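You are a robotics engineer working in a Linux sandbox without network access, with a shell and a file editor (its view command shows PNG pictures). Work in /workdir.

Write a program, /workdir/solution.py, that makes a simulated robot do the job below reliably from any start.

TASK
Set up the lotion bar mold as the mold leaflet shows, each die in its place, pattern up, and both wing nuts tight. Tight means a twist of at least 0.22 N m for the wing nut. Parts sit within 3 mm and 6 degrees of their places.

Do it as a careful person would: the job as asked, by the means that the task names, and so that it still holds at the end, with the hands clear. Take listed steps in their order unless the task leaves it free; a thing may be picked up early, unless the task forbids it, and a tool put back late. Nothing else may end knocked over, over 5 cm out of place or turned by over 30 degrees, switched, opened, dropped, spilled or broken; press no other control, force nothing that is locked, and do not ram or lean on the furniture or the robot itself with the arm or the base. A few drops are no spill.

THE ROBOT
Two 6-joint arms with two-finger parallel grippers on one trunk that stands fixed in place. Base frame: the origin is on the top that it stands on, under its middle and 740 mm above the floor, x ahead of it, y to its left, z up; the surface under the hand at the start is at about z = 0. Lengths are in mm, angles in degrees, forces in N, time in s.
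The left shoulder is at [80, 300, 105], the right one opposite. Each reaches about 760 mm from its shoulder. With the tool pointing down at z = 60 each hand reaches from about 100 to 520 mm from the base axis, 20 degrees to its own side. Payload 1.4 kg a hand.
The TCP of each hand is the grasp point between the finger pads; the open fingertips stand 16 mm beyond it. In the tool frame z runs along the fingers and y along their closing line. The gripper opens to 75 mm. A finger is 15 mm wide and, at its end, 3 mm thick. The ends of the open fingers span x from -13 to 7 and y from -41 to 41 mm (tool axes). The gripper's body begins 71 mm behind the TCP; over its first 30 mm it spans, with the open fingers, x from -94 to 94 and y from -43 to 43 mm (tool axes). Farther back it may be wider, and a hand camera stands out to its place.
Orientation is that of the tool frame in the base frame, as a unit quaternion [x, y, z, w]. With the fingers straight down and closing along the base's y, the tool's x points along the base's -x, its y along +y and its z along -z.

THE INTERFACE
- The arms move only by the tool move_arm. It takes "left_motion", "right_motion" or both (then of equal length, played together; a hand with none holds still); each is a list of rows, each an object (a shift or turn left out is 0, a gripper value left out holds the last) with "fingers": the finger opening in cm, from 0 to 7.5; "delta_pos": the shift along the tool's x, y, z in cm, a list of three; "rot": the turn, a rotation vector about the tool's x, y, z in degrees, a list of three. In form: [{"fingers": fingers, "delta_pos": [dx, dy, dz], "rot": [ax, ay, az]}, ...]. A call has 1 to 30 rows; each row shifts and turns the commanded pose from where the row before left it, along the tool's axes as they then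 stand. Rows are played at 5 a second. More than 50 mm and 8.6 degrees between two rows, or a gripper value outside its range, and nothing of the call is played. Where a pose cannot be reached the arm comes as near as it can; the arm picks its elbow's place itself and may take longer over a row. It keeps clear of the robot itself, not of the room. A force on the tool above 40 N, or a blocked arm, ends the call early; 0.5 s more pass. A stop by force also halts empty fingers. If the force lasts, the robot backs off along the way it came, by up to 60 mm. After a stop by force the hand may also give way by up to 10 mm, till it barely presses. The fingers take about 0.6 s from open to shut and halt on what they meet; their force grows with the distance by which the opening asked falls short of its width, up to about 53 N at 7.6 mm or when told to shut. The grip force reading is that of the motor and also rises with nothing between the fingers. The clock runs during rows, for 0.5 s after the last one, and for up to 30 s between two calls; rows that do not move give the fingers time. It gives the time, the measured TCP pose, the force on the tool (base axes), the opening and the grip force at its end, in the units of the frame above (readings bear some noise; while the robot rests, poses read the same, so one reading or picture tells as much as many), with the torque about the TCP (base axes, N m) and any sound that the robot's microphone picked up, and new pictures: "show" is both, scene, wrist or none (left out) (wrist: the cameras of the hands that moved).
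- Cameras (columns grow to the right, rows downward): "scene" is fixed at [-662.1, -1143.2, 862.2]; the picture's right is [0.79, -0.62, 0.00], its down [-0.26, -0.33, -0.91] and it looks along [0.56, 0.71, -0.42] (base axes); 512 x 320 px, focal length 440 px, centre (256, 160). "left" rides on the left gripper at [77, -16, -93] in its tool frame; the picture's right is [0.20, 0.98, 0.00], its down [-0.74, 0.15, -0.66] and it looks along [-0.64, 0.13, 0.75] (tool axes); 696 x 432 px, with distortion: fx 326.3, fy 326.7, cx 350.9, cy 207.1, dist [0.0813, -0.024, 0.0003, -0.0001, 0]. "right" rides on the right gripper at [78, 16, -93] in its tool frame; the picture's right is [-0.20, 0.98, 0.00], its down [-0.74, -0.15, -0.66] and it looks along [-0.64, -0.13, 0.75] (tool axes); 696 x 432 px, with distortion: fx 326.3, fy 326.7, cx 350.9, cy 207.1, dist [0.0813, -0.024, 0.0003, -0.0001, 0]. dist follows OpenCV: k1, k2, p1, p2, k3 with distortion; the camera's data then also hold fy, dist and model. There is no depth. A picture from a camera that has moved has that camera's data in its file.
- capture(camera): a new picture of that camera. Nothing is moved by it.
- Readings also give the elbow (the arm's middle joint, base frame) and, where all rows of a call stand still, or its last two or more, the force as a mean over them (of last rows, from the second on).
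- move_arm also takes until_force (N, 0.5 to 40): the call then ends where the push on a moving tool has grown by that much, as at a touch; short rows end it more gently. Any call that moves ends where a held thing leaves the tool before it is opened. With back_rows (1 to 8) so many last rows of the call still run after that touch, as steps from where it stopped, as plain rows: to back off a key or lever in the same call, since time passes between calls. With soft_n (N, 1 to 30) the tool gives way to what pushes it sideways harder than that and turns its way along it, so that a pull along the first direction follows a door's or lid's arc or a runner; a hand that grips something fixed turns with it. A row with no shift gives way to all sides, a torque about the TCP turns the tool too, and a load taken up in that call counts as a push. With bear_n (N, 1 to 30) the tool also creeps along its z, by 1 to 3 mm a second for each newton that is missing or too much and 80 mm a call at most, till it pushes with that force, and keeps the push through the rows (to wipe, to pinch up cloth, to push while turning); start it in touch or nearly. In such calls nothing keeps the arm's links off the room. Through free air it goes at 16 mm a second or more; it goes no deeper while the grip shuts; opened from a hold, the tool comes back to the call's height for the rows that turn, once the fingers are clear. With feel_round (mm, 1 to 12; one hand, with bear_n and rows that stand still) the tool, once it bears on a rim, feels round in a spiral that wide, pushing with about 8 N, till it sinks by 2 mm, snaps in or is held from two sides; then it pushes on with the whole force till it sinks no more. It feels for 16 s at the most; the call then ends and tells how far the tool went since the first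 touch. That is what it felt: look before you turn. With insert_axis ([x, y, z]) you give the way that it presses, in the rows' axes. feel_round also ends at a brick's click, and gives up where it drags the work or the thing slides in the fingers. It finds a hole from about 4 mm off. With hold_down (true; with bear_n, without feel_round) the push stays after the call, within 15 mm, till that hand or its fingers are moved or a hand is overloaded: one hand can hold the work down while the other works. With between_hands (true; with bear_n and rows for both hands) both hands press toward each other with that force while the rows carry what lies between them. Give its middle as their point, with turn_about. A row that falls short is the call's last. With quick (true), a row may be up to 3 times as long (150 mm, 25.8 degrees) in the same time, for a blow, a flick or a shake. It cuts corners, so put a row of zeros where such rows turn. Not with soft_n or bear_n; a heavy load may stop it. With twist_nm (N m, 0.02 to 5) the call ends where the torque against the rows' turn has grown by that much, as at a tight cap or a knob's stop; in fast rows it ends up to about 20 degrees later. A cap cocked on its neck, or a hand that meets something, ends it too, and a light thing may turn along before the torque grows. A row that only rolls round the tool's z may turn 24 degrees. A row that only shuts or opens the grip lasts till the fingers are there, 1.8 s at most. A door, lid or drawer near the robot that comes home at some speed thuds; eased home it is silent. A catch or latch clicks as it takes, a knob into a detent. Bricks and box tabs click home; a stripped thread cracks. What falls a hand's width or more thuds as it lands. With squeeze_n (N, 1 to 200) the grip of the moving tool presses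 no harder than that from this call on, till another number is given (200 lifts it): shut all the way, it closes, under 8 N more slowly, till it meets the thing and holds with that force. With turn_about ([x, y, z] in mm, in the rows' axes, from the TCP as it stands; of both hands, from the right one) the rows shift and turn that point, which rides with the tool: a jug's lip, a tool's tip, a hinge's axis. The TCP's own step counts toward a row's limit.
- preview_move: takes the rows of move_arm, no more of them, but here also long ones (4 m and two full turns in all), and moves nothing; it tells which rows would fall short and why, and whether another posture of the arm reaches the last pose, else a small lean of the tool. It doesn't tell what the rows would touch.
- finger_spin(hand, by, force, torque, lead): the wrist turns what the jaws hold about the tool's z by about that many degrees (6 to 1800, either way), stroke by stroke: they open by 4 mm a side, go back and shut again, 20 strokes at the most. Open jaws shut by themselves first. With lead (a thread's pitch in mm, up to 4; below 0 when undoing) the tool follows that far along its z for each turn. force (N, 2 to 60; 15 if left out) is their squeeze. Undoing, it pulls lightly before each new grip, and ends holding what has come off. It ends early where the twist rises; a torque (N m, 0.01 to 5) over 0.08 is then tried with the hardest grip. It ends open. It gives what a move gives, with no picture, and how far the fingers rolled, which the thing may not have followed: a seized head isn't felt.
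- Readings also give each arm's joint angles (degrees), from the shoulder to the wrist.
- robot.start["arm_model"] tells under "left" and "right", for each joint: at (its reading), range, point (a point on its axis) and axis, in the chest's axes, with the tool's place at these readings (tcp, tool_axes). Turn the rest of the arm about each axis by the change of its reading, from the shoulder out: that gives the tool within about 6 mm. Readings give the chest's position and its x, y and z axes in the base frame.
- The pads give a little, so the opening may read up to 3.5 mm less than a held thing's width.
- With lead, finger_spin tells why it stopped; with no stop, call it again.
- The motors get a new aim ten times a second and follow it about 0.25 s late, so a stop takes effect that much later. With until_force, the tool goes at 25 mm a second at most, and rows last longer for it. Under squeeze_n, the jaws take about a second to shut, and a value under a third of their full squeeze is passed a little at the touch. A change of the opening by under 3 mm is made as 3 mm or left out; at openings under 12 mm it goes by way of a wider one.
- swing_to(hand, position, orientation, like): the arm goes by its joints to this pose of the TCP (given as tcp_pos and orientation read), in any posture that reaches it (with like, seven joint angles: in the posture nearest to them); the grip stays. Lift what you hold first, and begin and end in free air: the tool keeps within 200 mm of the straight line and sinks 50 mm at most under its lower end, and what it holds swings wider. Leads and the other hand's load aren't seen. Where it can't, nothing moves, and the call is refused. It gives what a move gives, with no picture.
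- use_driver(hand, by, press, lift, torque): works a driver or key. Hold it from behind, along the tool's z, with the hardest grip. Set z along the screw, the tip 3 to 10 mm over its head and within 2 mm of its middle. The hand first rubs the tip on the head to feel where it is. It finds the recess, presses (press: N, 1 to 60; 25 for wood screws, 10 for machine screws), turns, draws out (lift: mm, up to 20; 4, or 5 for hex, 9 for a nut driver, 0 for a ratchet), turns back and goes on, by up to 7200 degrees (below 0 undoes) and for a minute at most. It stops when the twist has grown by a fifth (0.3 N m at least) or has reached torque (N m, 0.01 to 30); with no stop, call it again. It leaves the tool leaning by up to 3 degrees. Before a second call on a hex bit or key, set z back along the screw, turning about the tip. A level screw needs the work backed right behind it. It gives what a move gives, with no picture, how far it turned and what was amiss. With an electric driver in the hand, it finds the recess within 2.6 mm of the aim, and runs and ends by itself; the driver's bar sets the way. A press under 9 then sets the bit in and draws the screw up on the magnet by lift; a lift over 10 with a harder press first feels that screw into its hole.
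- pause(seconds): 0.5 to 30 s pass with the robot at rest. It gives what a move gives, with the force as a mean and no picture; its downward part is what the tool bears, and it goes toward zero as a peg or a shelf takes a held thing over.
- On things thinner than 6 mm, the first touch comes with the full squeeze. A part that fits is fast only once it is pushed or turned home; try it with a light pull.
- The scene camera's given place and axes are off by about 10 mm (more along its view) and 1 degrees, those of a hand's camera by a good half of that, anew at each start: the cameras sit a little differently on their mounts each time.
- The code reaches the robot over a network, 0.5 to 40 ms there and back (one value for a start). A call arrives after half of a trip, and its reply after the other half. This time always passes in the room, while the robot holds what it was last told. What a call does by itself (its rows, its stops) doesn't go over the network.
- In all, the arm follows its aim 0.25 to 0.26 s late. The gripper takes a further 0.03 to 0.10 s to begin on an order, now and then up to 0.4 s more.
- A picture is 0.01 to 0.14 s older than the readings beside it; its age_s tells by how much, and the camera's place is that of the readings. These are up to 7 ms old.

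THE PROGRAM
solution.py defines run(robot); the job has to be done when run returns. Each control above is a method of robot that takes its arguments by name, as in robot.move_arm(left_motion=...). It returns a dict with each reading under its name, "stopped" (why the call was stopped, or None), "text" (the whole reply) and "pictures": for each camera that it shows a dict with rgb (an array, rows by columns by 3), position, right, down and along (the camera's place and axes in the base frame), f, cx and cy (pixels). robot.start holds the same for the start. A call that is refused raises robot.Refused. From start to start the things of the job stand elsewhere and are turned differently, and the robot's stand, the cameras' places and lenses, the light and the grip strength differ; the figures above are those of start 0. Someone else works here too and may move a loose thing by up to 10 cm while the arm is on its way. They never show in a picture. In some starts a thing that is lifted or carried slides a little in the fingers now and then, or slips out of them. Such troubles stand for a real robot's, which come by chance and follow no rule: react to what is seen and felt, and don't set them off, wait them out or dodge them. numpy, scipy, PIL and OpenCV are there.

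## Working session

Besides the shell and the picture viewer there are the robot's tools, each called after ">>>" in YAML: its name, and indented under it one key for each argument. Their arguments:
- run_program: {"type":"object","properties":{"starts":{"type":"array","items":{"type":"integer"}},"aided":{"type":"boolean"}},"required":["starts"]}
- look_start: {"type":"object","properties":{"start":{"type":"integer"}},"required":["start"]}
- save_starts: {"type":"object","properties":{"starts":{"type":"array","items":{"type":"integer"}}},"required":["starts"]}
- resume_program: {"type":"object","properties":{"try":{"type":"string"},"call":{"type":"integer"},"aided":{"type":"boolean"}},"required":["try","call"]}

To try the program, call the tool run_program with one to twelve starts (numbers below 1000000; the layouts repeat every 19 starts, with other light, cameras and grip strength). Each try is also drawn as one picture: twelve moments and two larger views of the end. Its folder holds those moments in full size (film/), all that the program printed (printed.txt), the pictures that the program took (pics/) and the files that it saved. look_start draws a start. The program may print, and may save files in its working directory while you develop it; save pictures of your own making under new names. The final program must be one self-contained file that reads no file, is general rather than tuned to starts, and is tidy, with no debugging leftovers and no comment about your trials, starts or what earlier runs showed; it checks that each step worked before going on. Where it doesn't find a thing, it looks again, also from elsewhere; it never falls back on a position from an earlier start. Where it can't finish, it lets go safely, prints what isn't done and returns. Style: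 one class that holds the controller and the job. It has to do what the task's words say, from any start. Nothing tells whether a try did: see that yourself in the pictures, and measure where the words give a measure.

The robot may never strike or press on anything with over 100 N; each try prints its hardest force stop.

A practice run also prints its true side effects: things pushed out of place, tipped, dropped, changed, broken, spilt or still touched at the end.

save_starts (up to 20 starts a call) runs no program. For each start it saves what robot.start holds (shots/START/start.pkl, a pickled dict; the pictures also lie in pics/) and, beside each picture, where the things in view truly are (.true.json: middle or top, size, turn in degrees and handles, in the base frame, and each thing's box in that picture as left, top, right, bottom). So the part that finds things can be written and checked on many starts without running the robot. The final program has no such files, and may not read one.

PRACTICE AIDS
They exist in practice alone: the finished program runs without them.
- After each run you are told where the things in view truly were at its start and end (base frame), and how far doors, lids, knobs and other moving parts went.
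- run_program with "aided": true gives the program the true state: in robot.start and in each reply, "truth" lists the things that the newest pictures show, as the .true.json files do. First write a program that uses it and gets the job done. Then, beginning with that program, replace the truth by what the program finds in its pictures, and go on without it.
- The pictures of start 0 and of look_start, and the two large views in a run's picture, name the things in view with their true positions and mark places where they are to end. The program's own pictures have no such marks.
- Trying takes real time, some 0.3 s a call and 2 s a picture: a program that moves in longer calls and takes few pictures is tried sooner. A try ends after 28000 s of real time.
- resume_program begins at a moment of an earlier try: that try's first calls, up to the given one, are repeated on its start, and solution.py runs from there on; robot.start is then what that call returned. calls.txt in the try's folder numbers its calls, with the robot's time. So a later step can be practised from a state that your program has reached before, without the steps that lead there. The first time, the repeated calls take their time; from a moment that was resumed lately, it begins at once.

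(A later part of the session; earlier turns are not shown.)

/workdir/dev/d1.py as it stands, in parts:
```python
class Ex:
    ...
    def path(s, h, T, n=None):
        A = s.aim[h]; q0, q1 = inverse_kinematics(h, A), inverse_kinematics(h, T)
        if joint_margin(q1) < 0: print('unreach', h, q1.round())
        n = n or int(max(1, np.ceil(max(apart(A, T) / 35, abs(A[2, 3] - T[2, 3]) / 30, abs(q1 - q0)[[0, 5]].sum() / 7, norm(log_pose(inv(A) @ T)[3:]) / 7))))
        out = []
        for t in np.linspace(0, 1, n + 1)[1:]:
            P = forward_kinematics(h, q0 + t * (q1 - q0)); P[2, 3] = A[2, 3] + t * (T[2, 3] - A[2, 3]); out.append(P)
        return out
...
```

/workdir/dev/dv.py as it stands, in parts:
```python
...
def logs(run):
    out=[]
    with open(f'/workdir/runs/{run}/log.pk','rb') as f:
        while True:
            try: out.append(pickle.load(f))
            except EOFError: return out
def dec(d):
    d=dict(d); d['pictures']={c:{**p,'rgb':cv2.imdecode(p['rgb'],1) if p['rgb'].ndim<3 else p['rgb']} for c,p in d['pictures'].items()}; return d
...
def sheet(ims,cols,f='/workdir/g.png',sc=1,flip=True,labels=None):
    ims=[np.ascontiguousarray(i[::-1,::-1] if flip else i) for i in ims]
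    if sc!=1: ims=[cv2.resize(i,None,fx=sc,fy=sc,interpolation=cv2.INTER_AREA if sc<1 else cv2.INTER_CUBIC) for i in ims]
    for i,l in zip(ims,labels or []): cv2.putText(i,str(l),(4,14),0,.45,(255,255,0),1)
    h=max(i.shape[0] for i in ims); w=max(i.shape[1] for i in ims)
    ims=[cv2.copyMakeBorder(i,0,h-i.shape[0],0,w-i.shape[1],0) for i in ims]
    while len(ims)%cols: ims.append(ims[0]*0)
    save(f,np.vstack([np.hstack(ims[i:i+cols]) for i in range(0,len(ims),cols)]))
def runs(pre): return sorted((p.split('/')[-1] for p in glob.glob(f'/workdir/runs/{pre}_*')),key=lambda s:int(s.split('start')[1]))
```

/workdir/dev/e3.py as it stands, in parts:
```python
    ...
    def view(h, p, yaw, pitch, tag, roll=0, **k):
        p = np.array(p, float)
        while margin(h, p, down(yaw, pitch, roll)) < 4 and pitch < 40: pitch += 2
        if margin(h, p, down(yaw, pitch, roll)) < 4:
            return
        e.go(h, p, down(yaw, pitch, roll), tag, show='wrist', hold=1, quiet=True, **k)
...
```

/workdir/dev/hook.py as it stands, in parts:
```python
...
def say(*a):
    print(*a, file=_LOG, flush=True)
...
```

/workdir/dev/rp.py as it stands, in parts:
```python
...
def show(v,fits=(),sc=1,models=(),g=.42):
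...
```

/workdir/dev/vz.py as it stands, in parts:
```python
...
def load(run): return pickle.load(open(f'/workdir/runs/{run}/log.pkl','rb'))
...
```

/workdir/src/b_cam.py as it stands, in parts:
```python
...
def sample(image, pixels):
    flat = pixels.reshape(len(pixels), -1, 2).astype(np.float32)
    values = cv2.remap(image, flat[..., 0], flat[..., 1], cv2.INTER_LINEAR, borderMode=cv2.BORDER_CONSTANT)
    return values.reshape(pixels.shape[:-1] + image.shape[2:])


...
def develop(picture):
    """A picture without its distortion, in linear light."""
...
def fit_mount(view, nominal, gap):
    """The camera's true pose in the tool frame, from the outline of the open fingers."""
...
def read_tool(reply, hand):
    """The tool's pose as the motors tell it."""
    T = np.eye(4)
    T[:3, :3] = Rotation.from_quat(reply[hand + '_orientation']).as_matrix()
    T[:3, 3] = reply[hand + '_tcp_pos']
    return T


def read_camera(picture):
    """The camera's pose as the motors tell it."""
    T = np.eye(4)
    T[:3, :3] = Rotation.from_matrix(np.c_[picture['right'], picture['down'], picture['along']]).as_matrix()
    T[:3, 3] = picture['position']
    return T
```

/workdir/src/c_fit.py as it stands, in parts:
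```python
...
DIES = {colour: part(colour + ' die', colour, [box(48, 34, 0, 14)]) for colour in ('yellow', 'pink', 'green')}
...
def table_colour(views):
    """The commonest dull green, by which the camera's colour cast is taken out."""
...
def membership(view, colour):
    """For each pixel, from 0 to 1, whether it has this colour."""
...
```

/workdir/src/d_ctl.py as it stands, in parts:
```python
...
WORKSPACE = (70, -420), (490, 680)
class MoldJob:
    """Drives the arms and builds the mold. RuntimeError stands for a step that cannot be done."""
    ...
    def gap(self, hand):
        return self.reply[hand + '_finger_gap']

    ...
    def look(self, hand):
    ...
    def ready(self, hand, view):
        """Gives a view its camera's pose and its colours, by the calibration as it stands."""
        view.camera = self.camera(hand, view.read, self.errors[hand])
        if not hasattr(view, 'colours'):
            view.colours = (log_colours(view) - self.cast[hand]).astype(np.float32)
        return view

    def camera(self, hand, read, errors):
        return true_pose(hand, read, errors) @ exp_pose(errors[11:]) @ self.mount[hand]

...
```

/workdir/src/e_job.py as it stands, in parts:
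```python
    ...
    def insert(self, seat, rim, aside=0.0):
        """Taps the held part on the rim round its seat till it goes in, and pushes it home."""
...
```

```bash
cd /workdir; cat runs/030_start20/dev.txt | grep -v '^   plate\|^  nut' | sed 's/\.0\([],]\)/\1/g; s/\([ -]\)0\./\1./g' | cut -c1-900
```

```text
aim reset left [ -6.63   2.19  -.81  -1.33   .7  -12.42]
back 11 170
  open ([-211, 30], 56, [57, 66])
back 11 170
  open ([-210, -163], 55, [56, 66])
back 11 170
  open ([-210, 5], 55, [56, 67])
back 10 120
  open ([-112, 5], 56, [57, 67])
CHECKPOINT 840 loose t 1089.1
in 140 .09
  open ([-112, -134], 56, [57, 66])
in 140 .04
  open ([-112, 87], 56, [57, 66])
in 80 .07
  open ([-112, 7], 56, [57, 66])
B in .07@5 .11@2 .04@0 .05@-3 .05@-6 .03@-9 .06@-13 .08@-15 .11@-18 .02@-21 .05@-24 .04@-27 .05@-30 .09@-33 .06@-36 .07@-39 .09@-42 .05@-45 .10@-48 .05@-51 .06@-54 .08@-57 .06@-60 .10@-63 .05@-65 .10@-69 .10@-71 .06@-74 .07@-77 .08@-80 .06@-83 .07@-86 .08@-89 .04@-92 .09@-95 .08@-98 .11@-100 .06@-103 .07@-106 .05@-109 .08@-112 .15@-115 .11@-117 .11@-120 .07@-123 .04@-126 .11@-129 .10@-132 .06@-134 .10@-137 .17@-140 .07@-143 .08@-146 .19@-149 .13@-151 .15@-153 .12@-153 .07@-153 -.01@-153 .28@-153 ([-112, -153], 56, [57, 65])
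  open ([-112, -153], 56, [57, 65])
A in .29@-112 .25@-113 .20@-113 .12@-113 .12@-113 .00@-113 .30@-113 .41@-115 .44@-117 .45@-120 .44@-123 .50@-126 .58@-129 ([-129, -153], 56, [57, 65])
  open ([-129, -153], 56, [57, 65])
B in .26@-153 .25@-153 .20@-153 .20@-153 .15@-153 .13@-153 .08@-153 .03@-153 -.01@-153 .05@-153 .30@-153 .65@-153 ([-129, -153], 56, [57, 65])
  open ([-129, -153], 56, [57, 65])
A in .24@-129 .23@-129 .24@-129 .20@-129 .10@-129 .12@-129 .10@-129 .06@-129 -.01@-129 .15@-129 .42@-129 .61@-129 ([-129, -153], 56, [57, 65])
  open ([-130, -153], 56, [57, 65])
A back -.18@-129 -.18@-129 -.20@-129 -.11@-129 -.16@-129 -.09@-129 -.08@-129 -.08@-129 -.05@-129 -.09@-129 -.31@-129 -.40@-128 -.40@-127 -.44@-125 -.47@-123 -.36@-121 -.35@-119 -.30@-117 -.24@-114 -.27@-112 -.23@-110 -.25@-108 -.18@-106 -.17@-104 -.15@-101 ([-101, -153], 57, [57, 65])
  open ([-101, -153], 57, [57, 65])
```

```bash
cd /workdir; ls shots | tr '\n' ' '; ls shots/0 shots/0/pics; for r in runs/*; do echo -n "$(basename $r) "; done; echo; cat > dev/l1.py <<'E'
from rp import *
import json
ims=[];lab=[]
for s in range(19):
    st=pickle.load(open(f'/workdir/shots/{s}/start.pkl','rb')); p=st['pictures']['left']
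    tr=json.load(open(glob.glob(f'/workdir/shots/{s}/pics/*left.true.json')[0])); tr=tr if isinstance(tr,list) else tr['things']
    t=[x for x in tr if 'mold leaflet' in x['name']]
    print(s,[(x['centre'],x['size'],x['yaw'],x['tilt']) for x in t],end='; ')
    ims.append(p['rgb'][180:,100:]); lab.append(s)
sheet(ims,5,sc=.45,labels=lab)
E
rm -f g.png; python3 dev/l1.py
```

```text
0 1 10 11 12 13 14 15 16 17 18 2 3 4 5 6 7 8 9 shots/0:
pics
start.pkl

shots/0/pics:
000_left.json
000_left.png
000_left.true.json
000_right.json
000_right.png
000_right.true.json
000_scene.json
000_scene.png
000_scene.true.json
002_start1 003_start3 004_start3 005_start13 005_start3 005_start4 005_start8 006_start13 007_start19 007_start21 007_start26 008_start20 008_start22 008_start23 008_start24 008_start25 008_start27 008_start28 008_start29 008_start31 008_start32 008_start35 008_start36 009_start20 009_start21 009_start22 010_start20 011_start20 012_start20 013_start19 013_start21 014_start19 015_start19 016_start19 017_start20 018_start20 019_start20 020_start20 021_start20 022_start20 023_start20 024_start20 025_start20 026_start20 027_start20 028_start20 029_start20 030_start20 
0 [([625.0, 495.0, 133.0], [420.0, 193.0, 265.0], -90.0, 0)]; 1 [([637.0, 430.0, 133.0], [420.0, 193.0, 265.0], -90.0, 0)]; 2 [([629.0, 339.0, 133.0], [420.0, 193.0, 265.0], -90.0, 0)]; 3 [([637.0, 330.0, 133.0], [420.0, 193.0, 265.0], -90.0, 0)]; 4 [([637.0, 330.0, 133.0], [420.0, 193.0, 265.0], -90.0, 0)]; 5 [([600.0, 336.0, 133.0], [420.0, 193.0, 265.0], -90.0, 0)]; 6 [([575.0, 326.0, 133.0], [420.0, 193.0, 265.0], -91.0, 0)]; 7 [([637.0, 330.0, 133.0], [420.0, 193.0, 265.0], -90.0, 0)]; 8 [([636.0, 345.0, 133.0], [420.0, 193.0, 265.0], -90.0, 0)]; 9 [([627.0, 374.0, 133.0], [420.0, 193.0, 265.0], -92.0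, 0)]; 10 [([637.0, 380.0, 133.0], [420.0, 193.0, 265.0], -90.0, 0)]; 11 [([599.0, 395.0, 133.0], [420.0, 193.0, 265.0], -92.0, 0)]; 12 [([625.0, 458.0, 133.0], [420.0, 193.0, 265.0], -89.0, 0)]; 13 [([623.0, 322.0, 133.0], [420.0, 193.0, 265.0], -88.0, 0)]; 14 [([605.0, 450.0, 133.0], [420.0, 193.0, 265.0], -89.0, 0)]; 15 [([597.0, 361.0, 133.0], [420.0, 193.0, 265.0], -91.0, 0)]; 16 [([623.0, 330.0, 133.0], [420.0, 193.0, 265.0], -89.0, 0)]; 17 [([615.0, 459.0, 133.0], [420.0, 193.0, 265.0], -88.0, 0)]; 18 [([630.0, 339.0, 133.0], [420.0, 193.0, 265.0], -89.0, 0)]; 
```

View /workdir/g.png

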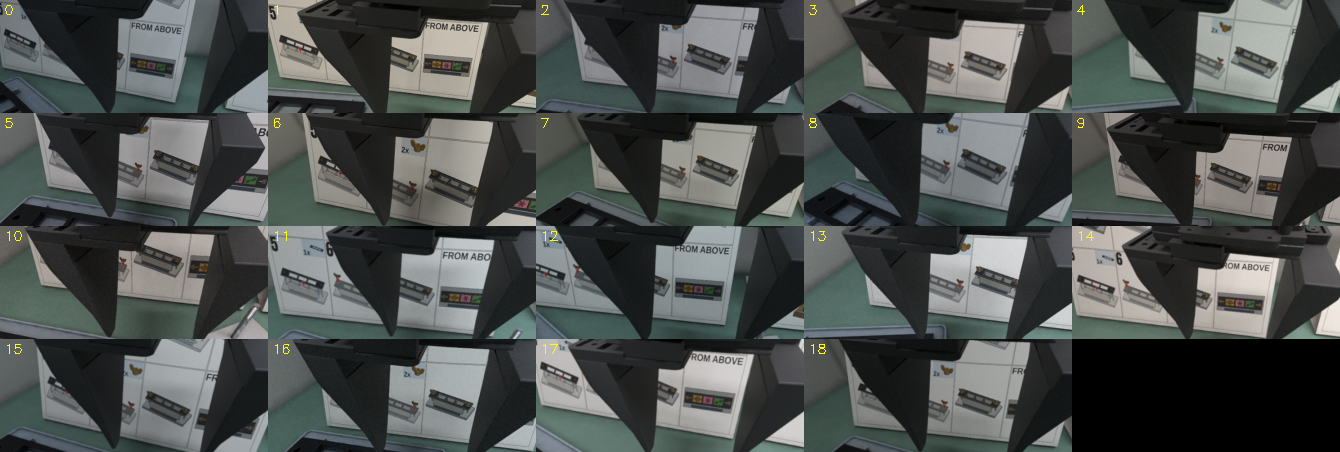

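```bash
cd /workdir; cat > dev/l2.py <<'E'
from rp import *
def views(run):
    L=logs(run); st=dec(L[0]); last=st; out=[]
    job=MoldJob.__new__(MoldJob); h='left'
    job.nominal={h:inv(read_tool(st,h))@read_camera(st['pictures'][h])}; job.errors={h:np.zeros(17)}; job.mount={}; job.cast={}
    for d in L[1:60]:
        if d['call']!='capture': last=d; continue
        if h not in d['pictures']: continue
        d=dec(d); job.reply=last
        if h not in job.mount: job.mount[h]=fit_mount(develop(d['pictures'][h]),job.nominal[h],job.gap(h))[0]; continue
        job.robot=SimpleNamespace(capture=lambda camera:d,n=d['n']); out.append(job.look(h))
        if len(out)==5: break
    job.cast[h]=table_colour(out); return [job.ready(h,v) for v in out]
if __name__=='__main__':
    V={r:views(r) for r in runs('008')+runs('007')}
    pickle.dump(V,open('leafviews.pkl','wb'))
    ims=[]
    for r in list(V)[:3]:
        for i in (0,2,4): ims.append(show(V[r][i])[200:])
    sheet(ims,3,sc=.65)
E
rm -f g.png; python3 dev/l2.py
```

```text
Traceback (most recent call last):
  File "/workdir/dev/l2.py", line 15, in <module>
    V={r:views(r) for r in runs('008')+runs('007')}
         ~~~~~^^^
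  File "/workdir/dev/l2.py", line 13, in views
    job.cast[h]=table_colour(out); return [job.ready(h,v) for v in out]
                ~~~~~~~~~~~~^^^^^
  File "<string>", line 394, in table_colour
ValueError: need at least one array to concatenate
```

View /workdir/g.png

```text
The path /workdir/g.png does not exist. Please provide a valid path.
```

```bash
cd /workdir; sed -i 's/    job.cast\[h\]=table_colour(out);/    if len(out)<5: print("skip",run,len(L)); return None\n    job.cast[h]=table_colour(out);/; s/L\[1:60\]/L[1:]/; s/    pickle.dump(V/    V={k:v for k,v in V.items() if v}; pickle.dump(V/' dev/l2.py; python3 dev/l2.py; ls -la dev/leafviews.pkl
```

```text
skip 008_start20 16
skip 008_start22 16
skip 008_start23 16
skip 008_start24 16
skip 008_start25 16
skip 008_start27 16
skip 008_start28 16
skip 008_start29 16
skip 008_start31 16
skip 008_start32 16
skip 008_start35 16
skip 008_start36 16
skip 007_start19 15
skip 007_start21 15
skip 007_start26 15
-rw-r--r-- 1 agent agent 5 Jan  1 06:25 dev/leafviews.pklTraceback (most recent call last):
  File "/workdir/dev/l2.py", line 21, in <module>
    sheet(ims,3,sc=.65)
    ~~~~~^^^^^^^^^^^^^^
  File "/workdir/dev/dv.py", line 16, in sheet
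    h=max(i.shape[0] for i in ims); w=max(i.shape[1] for i in ims)
ValueError: max() iterable argument is empty
```

View /workdir/g.png

```text
The path /workdir/g.png does not exist. Please provide a valid path.
```

```bash
cd /workdir; python3 - <<'E'
import sys; sys.path.insert(0,'dev')
from dv import *
for d in logs('008_start22'): print(d['n'],d['call'],list(d['pictures']),d.get('left_tcp_pos'),d.get('left_finger_gap'))
E
```

```text
0 start ['right', 'left'] [397.3, 297.8, 132.3] 75.0
1 move_arm ['right', 'left'] [268.8, 180.1, 174.0] 75.0
2 move_arm ['right', 'left'] [137.0, 137.3, 176.2] 75.0
3 move_arm ['right', 'left'] [182.2, 229.4, 174.5] 75.0
4 move_arm ['right', 'left'] [199.1, 322.6, 174.8] 75.0
5 move_arm ['right', 'left'] [254.9, 436.7, 175.1] 75.0
6 move_arm ['right', 'left'] [408.5, 429.9, 84.0] 75.0
7 move_arm ['right', 'left'] [260.6, 481.0, 94.5] 75.0
8 move_arm ['right', 'left'] [258.7, 480.4, 85.9] 75.0
9 move_arm ['right', 'left'] [325.0, 459.7, 85.4] 75.0
10 move_arm [] [357.5, 299.0, 138.4] 75.0
11 move_arm ['right', 'left'] [328.2, 129.3, 136.1] 75.0
12 move_arm ['right', 'left'] [313.4, 139.1, 128.9] 75.0
13 move_arm ['right', 'left'] [313.7, 138.8, 129.2] 75.0
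14 move_arm ['right', 'left'] [280.7, 159.9, 190.1] 75.0
15 move_arm ['right', 'left'] [330.4, 127.9, 134.3] 0.0
```

```bash
cd /workdir; cat > dev/l2.py <<'E'
from rp import *
def views(run):
    L=logs(run); st=dec(L[0]); out=[]
    job=MoldJob.__new__(MoldJob); h='left'
    job.nominal={h:inv(read_tool(st,h))@read_camera(st['pictures'][h])}; job.errors={h:np.zeros(17)}; job.mount={}; job.cast={}
    for d in L[1:6]:
        d=dec(d); job.reply=d
        if h not in job.mount: job.mount[h]=fit_mount(develop(d['pictures'][h]),job.nominal[h],job.gap(h))[0]
        job.robot=SimpleNamespace(capture=lambda camera:d,n=d['n']); out.append(job.look(h))
    job.cast[h]=table_colour(out); return [job.ready(h,v) for v in out]
if __name__=='__main__':
    ims=[]
    for r in ['008_start22','008_start31','008_start36']:
        V=views(r)
        for i in (0,2,3): ims.append(show(V[i])[200:])
    sheet(ims,3,sc=.65)
E
rm -f g.png; python3 dev/l2.py
```

```text
(no output)
```

View /workdir/g.png

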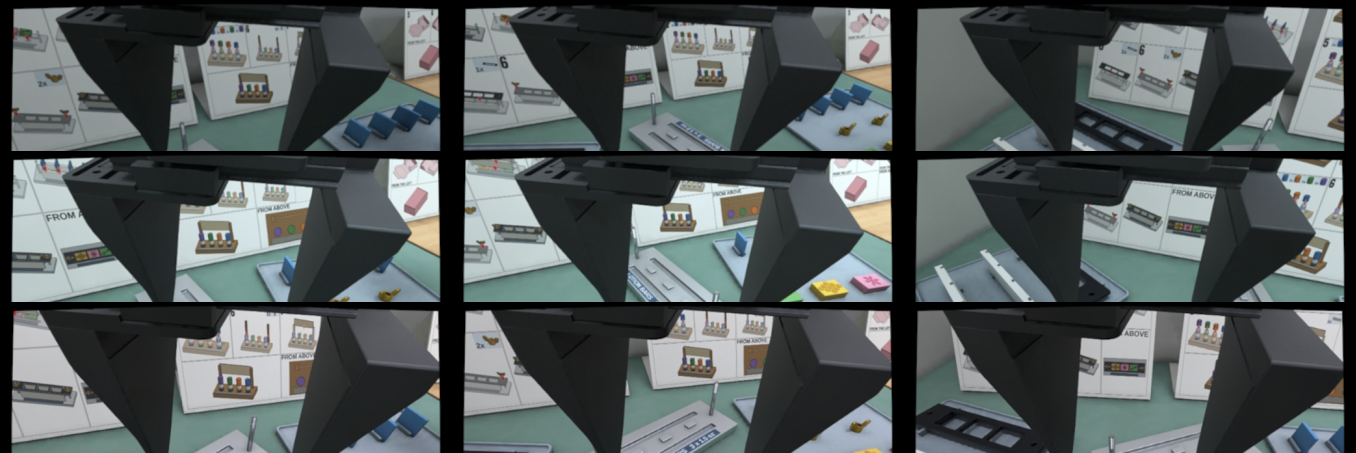

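```bash
cd /workdir; cat >> src/c_fit.py <<'E'


def read_die_order(view):
    """The dies' colours from left to right in the leaflet's drawing from above, or None if that is not in view."""
    def blobs(colour):
        mask = (membership(view, colour) * view.clear > 0.4).astype(np.uint8)
        stats, centres = cv2.connectedComponentsWithStats(cv2.morphologyEx(mask, cv2.MORPH_CLOSE, np.ones((3, 3))))[2:]
        rays = np.c_[(centres - view.centre) / view.focal, np.ones(len(centres))] @ view.camera[:3, :3].T
        beyond = (rays[:, 0] > 0) & (view.camera[2, 3] + rays[:, 2] / rays[:, 0] * (WORKSPACE[1][0] - view.camera[0, 3]) > 30)
        return [SimpleNamespace(colour=colour, pixel=centre, size=area ** 0.5, leftward=ray[1] / ray[0])
                for centre, area, ray, far in zip(centres[1:], stats[1:, 4], rays[1:], beyond[1:]) if far and area > 15]

    orders = set()
    for trio in product(*map(blobs, DIES)):
        left, middle, right = sorted(trio, key=lambda blob: -blob.leftward)
        pitch = (right.pixel - left.pixel) / 2
        if (norm(left.pixel + pitch - middle.pixel) > 0.2 * norm(pitch)
                or not all(0.3 < blob.size / norm(pitch) < 0.9 for blob in trio)):
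            continue
        # The black clamp frame is drawn along both sides of the row.
        across = np.outer(np.linspace(-0.55, 0.55, 23), pitch[::-1] * [-1, 1])
        shade = sample(view.colours[..., 2], np.array([blob.pixel + across for blob in trio]))
        paper = np.percentile(sample(view.colours[..., 2], middle.pixel + 4 * across), 90)
        say('   trio', left.colour, middle.colour, right.colour, norm(pitch), [blob.size / norm(pitch) for blob in trio], paper - shade[:, :8].min(1), paper - shade[:, -8:].min(1))
        if max(shade[:, :8].min(1).max(), shade[:, -8:].min(1).max()) < paper - 1.5:
            orders.add((left.colour, middle.colour, right.colour))
    return orders.pop() if len(orders) == 1 else None
E
cat > dev/l3.py <<'E'
from l2 import *
import rp
rp.say=lambda *a: print(*[np.round(x,2) if not isinstance(x,str) else x for x in a])
for r in runs('008')+runs('007'):
    print(r,[ (lambda o: o and ''.join(c[0] for c in o))(read_die_order(v)) for v in views(r)])
E
python3 dev/l3.py
```

```text
   trio pink green yellow 21.79 [0.83 0.45 0.45] [2.   2.21 1.92] [2.28 2.76 2.37]
008_start20 [None, 'pgy', None, None, None]
   trio pink green yellow 15.72 [0.44 0.52 0.41] [1.62 2.56 1.46] [1.89 1.08 2.01]
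008_start22 [None, None, None, None, None]
008_start23 [None, None, None, None, None]
   trio pink green yellow 15.87 [0.5  0.53 0.41] [1.63 2.79 1.39] [1.72 1.23 1.72]
008_start24 [None, None, None, None, None]
   trio pink green yellow 13.54 [0.57 0.44 0.54] [1.79 1.98 1.6 ] [2.02 2.36 1.81]
   trio yellow pink green 14.86 [0.87 0.89 0.76] [2.73 2.61 2.71] [2.78 2.79 2.62]
008_start25 ['pgy', None, 'ypg', None, None]
   trio yellow pink green 13.59 [0.85 0.87 0.78] [2.4  2.62 2.62] [2.72 2.78 2.57]
008_start27 [None, None, None, 'ypg', None]
   trio pink green yellow 17.19 [0.85 0.42 0.45] [1.86 2.08 1.76] [2.08 2.54 2.07]
   trio yellow pink green 17.24 [0.58 0.77 0.57] [6.02 2.78 1.07] [1.52 1.55 1.75]
   trio pink green yellow 16.17 [0.33 0.49 0.57] [2.21 2.35 1.71] [2.22 2.6  1.96]
   trio yellow pink green 18.91 [0.72 0.9  0.73] [2.35 3.16 1.18] [1.9 2.5 2.2]
008_start28 [None, 'pgy', None, 'pgy', None]
008_start29 [None, None, None, None, None]
   trio pink green yellow 20.04 [0.84 0.45 0.45] [1.98 2.19 1.78] [2.26 2.61 2.27]
008_start31 [None, 'pgy', None, None, None]
008_start32 [None, None, None, None, None]
   trio yellow pink green 18.36 [0.47 0.88 0.66] [1.43 3.01 1.3 ] [1.88 1.71 1.8 ]
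   trio pink green yellow 15.01 [0.46 0.53 0.44] [1.67 2.62 1.51] [1.89 0.92 1.9 ]
008_start35 [None, None, None, None, None]
008_start36 [None, None, None, None, None]
   trio yellow pink green 18.66 [0.79 0.83 0.7 ] [2.58 2.84 2.59] [2.92 2.82 2.7 ]
   trio pink green yellow 12.99 [0.5  0.41 0.46] [1.95 2.24 1.77] [2.14 2.65 2.09]
   trio yellow pink green 23.66 [0.73 0.81 0.65] [2.92 3.13 2.9 ] [3.03 3.08 2.89]
007_start19 [None, None, 'ypg', None, None]
   trio yellow pink green 21.08 [0.78 0.81 0.68] [2.85 2.74 2.65] [2.98 2.91 2.64]
   trio yellow pink green 18.25 [0.7  0.89 0.68] [2.36 3.07 1.31] [2.03 2.43 2.28]
007_start21 ['ypg', None, None, None, None]
   trio yellow pink green 20.49 [0.79 0.82 0.69] [2.8  2.65 2.65] [2.91 2.87 2.62]
007_start26 ['ypg', None, None, None, None]
```

```bash
cd /workdir; sed -i 's/0.3 < blob.size \/ norm(pitch) < 0.9/0.58 < blob.size \/ norm(pitch) < 1/; s/< paper - 1.5:/< paper - 2.1:/' src/c_fit.py; python3 - <<'E'
import re
cur=[]
for l in open('/workdir/runs/022_start20/dev.txt'):
    w=l.split()
    if l.startswith('====='): print(' '.join(cur)); cur=[l.strip()[6:]+':']
    elif l.startswith('   held'): cur.append('h%s/%s'%(w[1],w[2]))
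    elif l.startswith('   plate'): cur.append('p%s/%s'%(w[1],w[2]))
    elif l.startswith('  home'): cur.append(re.sub(r'\s+',' ',l))
    elif l.startswith('  tap'): cur.append('TAP')
print(' '.join(cur).replace('0.','.'))
E
```

```text
yellow die 0: h1.0/0.63 h0.99/0.63 h0.97/0.61 h0.77/0.62 p1.0/0.31 h0.95/0.56 p1.0/0.33 h0.9/0.56 p1.0/0.33 h0.7/0.56 p1.0/0.33 TAP h0.85/0.56 p1.0/0.33  home [ 0.06 0.04 -0.76 0.11 -0.28 -0.26] [0.6, -1.1, 6.8] 
pink die 1: h0.99/0.63 h1.0/0.62 h0.97/0.62 h0.97/0.64 p1.0/0.38 h0.97/0.64 p1.0/0.36 h0.96/0.65 p1.0/0.35 h0.97/0.64 p0.99/0.35 TAP h0.96/0.64 p1.0/0.35  home [ 0.87 0.51 -0.79 -0.15 0.07 -0.18] [-1.5, 0.1, 3.3] 
green die 2: h0.99/0.61 h0.99/0.61 p0.98/0.34 h0.84/0.56 p0.97/0.35 h0.84/0.56 p0.98/0.35 h0.8/0.56 p0.98/0.34 TAP h0.75/0.56 p0.98/0.33  home [-0.28 0. -0.46 -0.07 0.53 -0.18] [0.3, 0.3, 7.5] 
wall 3: h0.82/0.28 h0.95/0.27 p1.0/0.22 h0.96/0.28 p1.0/0.3 h0.91/0.28 p1.0/0.28 h0.92/0.28 p1.0/0.33 TAP h0.9/0.28 p1.0/0.33  home [-0.67 0.11 -1.63 0.13 0. -0.02] [0.1, 0.1, 4.1] 
wall 4: h0.96/0.28 h0.95/0.28 p1.0/0.34 h0.38/0.27 p0.98/0.14 h0.37/0.27 p1.0/0.13 h0.8/0.28 p1.0/0.12 TAP h0.84/0.27 p1.0/0.07  home [ 0.77 0.3 0. 0.25 -0.44 -0.39] [1.7, 0.9, 12.8] 
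divider 5: h0.94/0.22 h1.0/0.21 h1.0/0.21 h0.71/0.21 p1.0/0.21 h0.94/0.21 p0.98/0.23 h0.88/0.21 p0.99/0.23 h0.88/0.21 p1.0/0.24 TAP h0.06/0.21 p1.0/0.22  home [ 0.15 0.41 -0.63 0.35 0.2 -0.14] [2.2, -0.7, 10.1] 
divider 6: h0.94/0.21 h1.0/0.21 h1.0/0.22 h1.0/0.21 p1.0/0.21 h0.94/0.22 p1.0/0.22 h0.94/0.22 p1.0/0.23 h0.94/0.22 p1.0/0.22 TAP h0.11/0.22 p0.99/0.22  home [ 0.44 -0.77 -1.09 -0.08 0.07 -0.24] [1.9, -0.5, 6.1] 
divider 7: h1.0/0.29 h0.95/0.28 h1.0/0.2 h1.0/0.2 p1.0/0.15 h0.94/0.2 p1.0/0.18 h0.94/0.2 p1.0/0.18 h1.0/0.2 p1.0/0.19 TAP h0.06/0.2 p1.0/0.17  home [ 0.42 -0.48 -0.93 -0.09 0.35 0.01] [-1.6, -0.6, 4.9] 
divider 8: h0.9/0.25 h1.0/0.22 h1.0/0.2 h1.0/0.2 p1.0/0.07 h1.0/0.2 p1.0/0.09 h1.0/0.2 p1.0/0.09 h1.0/0.2 p1.0/0.1 TAP h0.06/0.2 p1.0/0.12  home [ 0.11 -1.8 -0.76 -0.51 -0.18 -0.05] [3.8, -1.1, 4.1] 
frame 9: h.8/.68 h.89/.7 p1.0/.05 h.77/.7 p1.0/.08 h.78/.7 p1.0/.08 h.82/.7 p1.0/.09 TAP h.82/.7 p1.0/.09  home [-.27 -.22 -.47 .29 -.03 -.38] [3.7, -.9, 6.9] 
```

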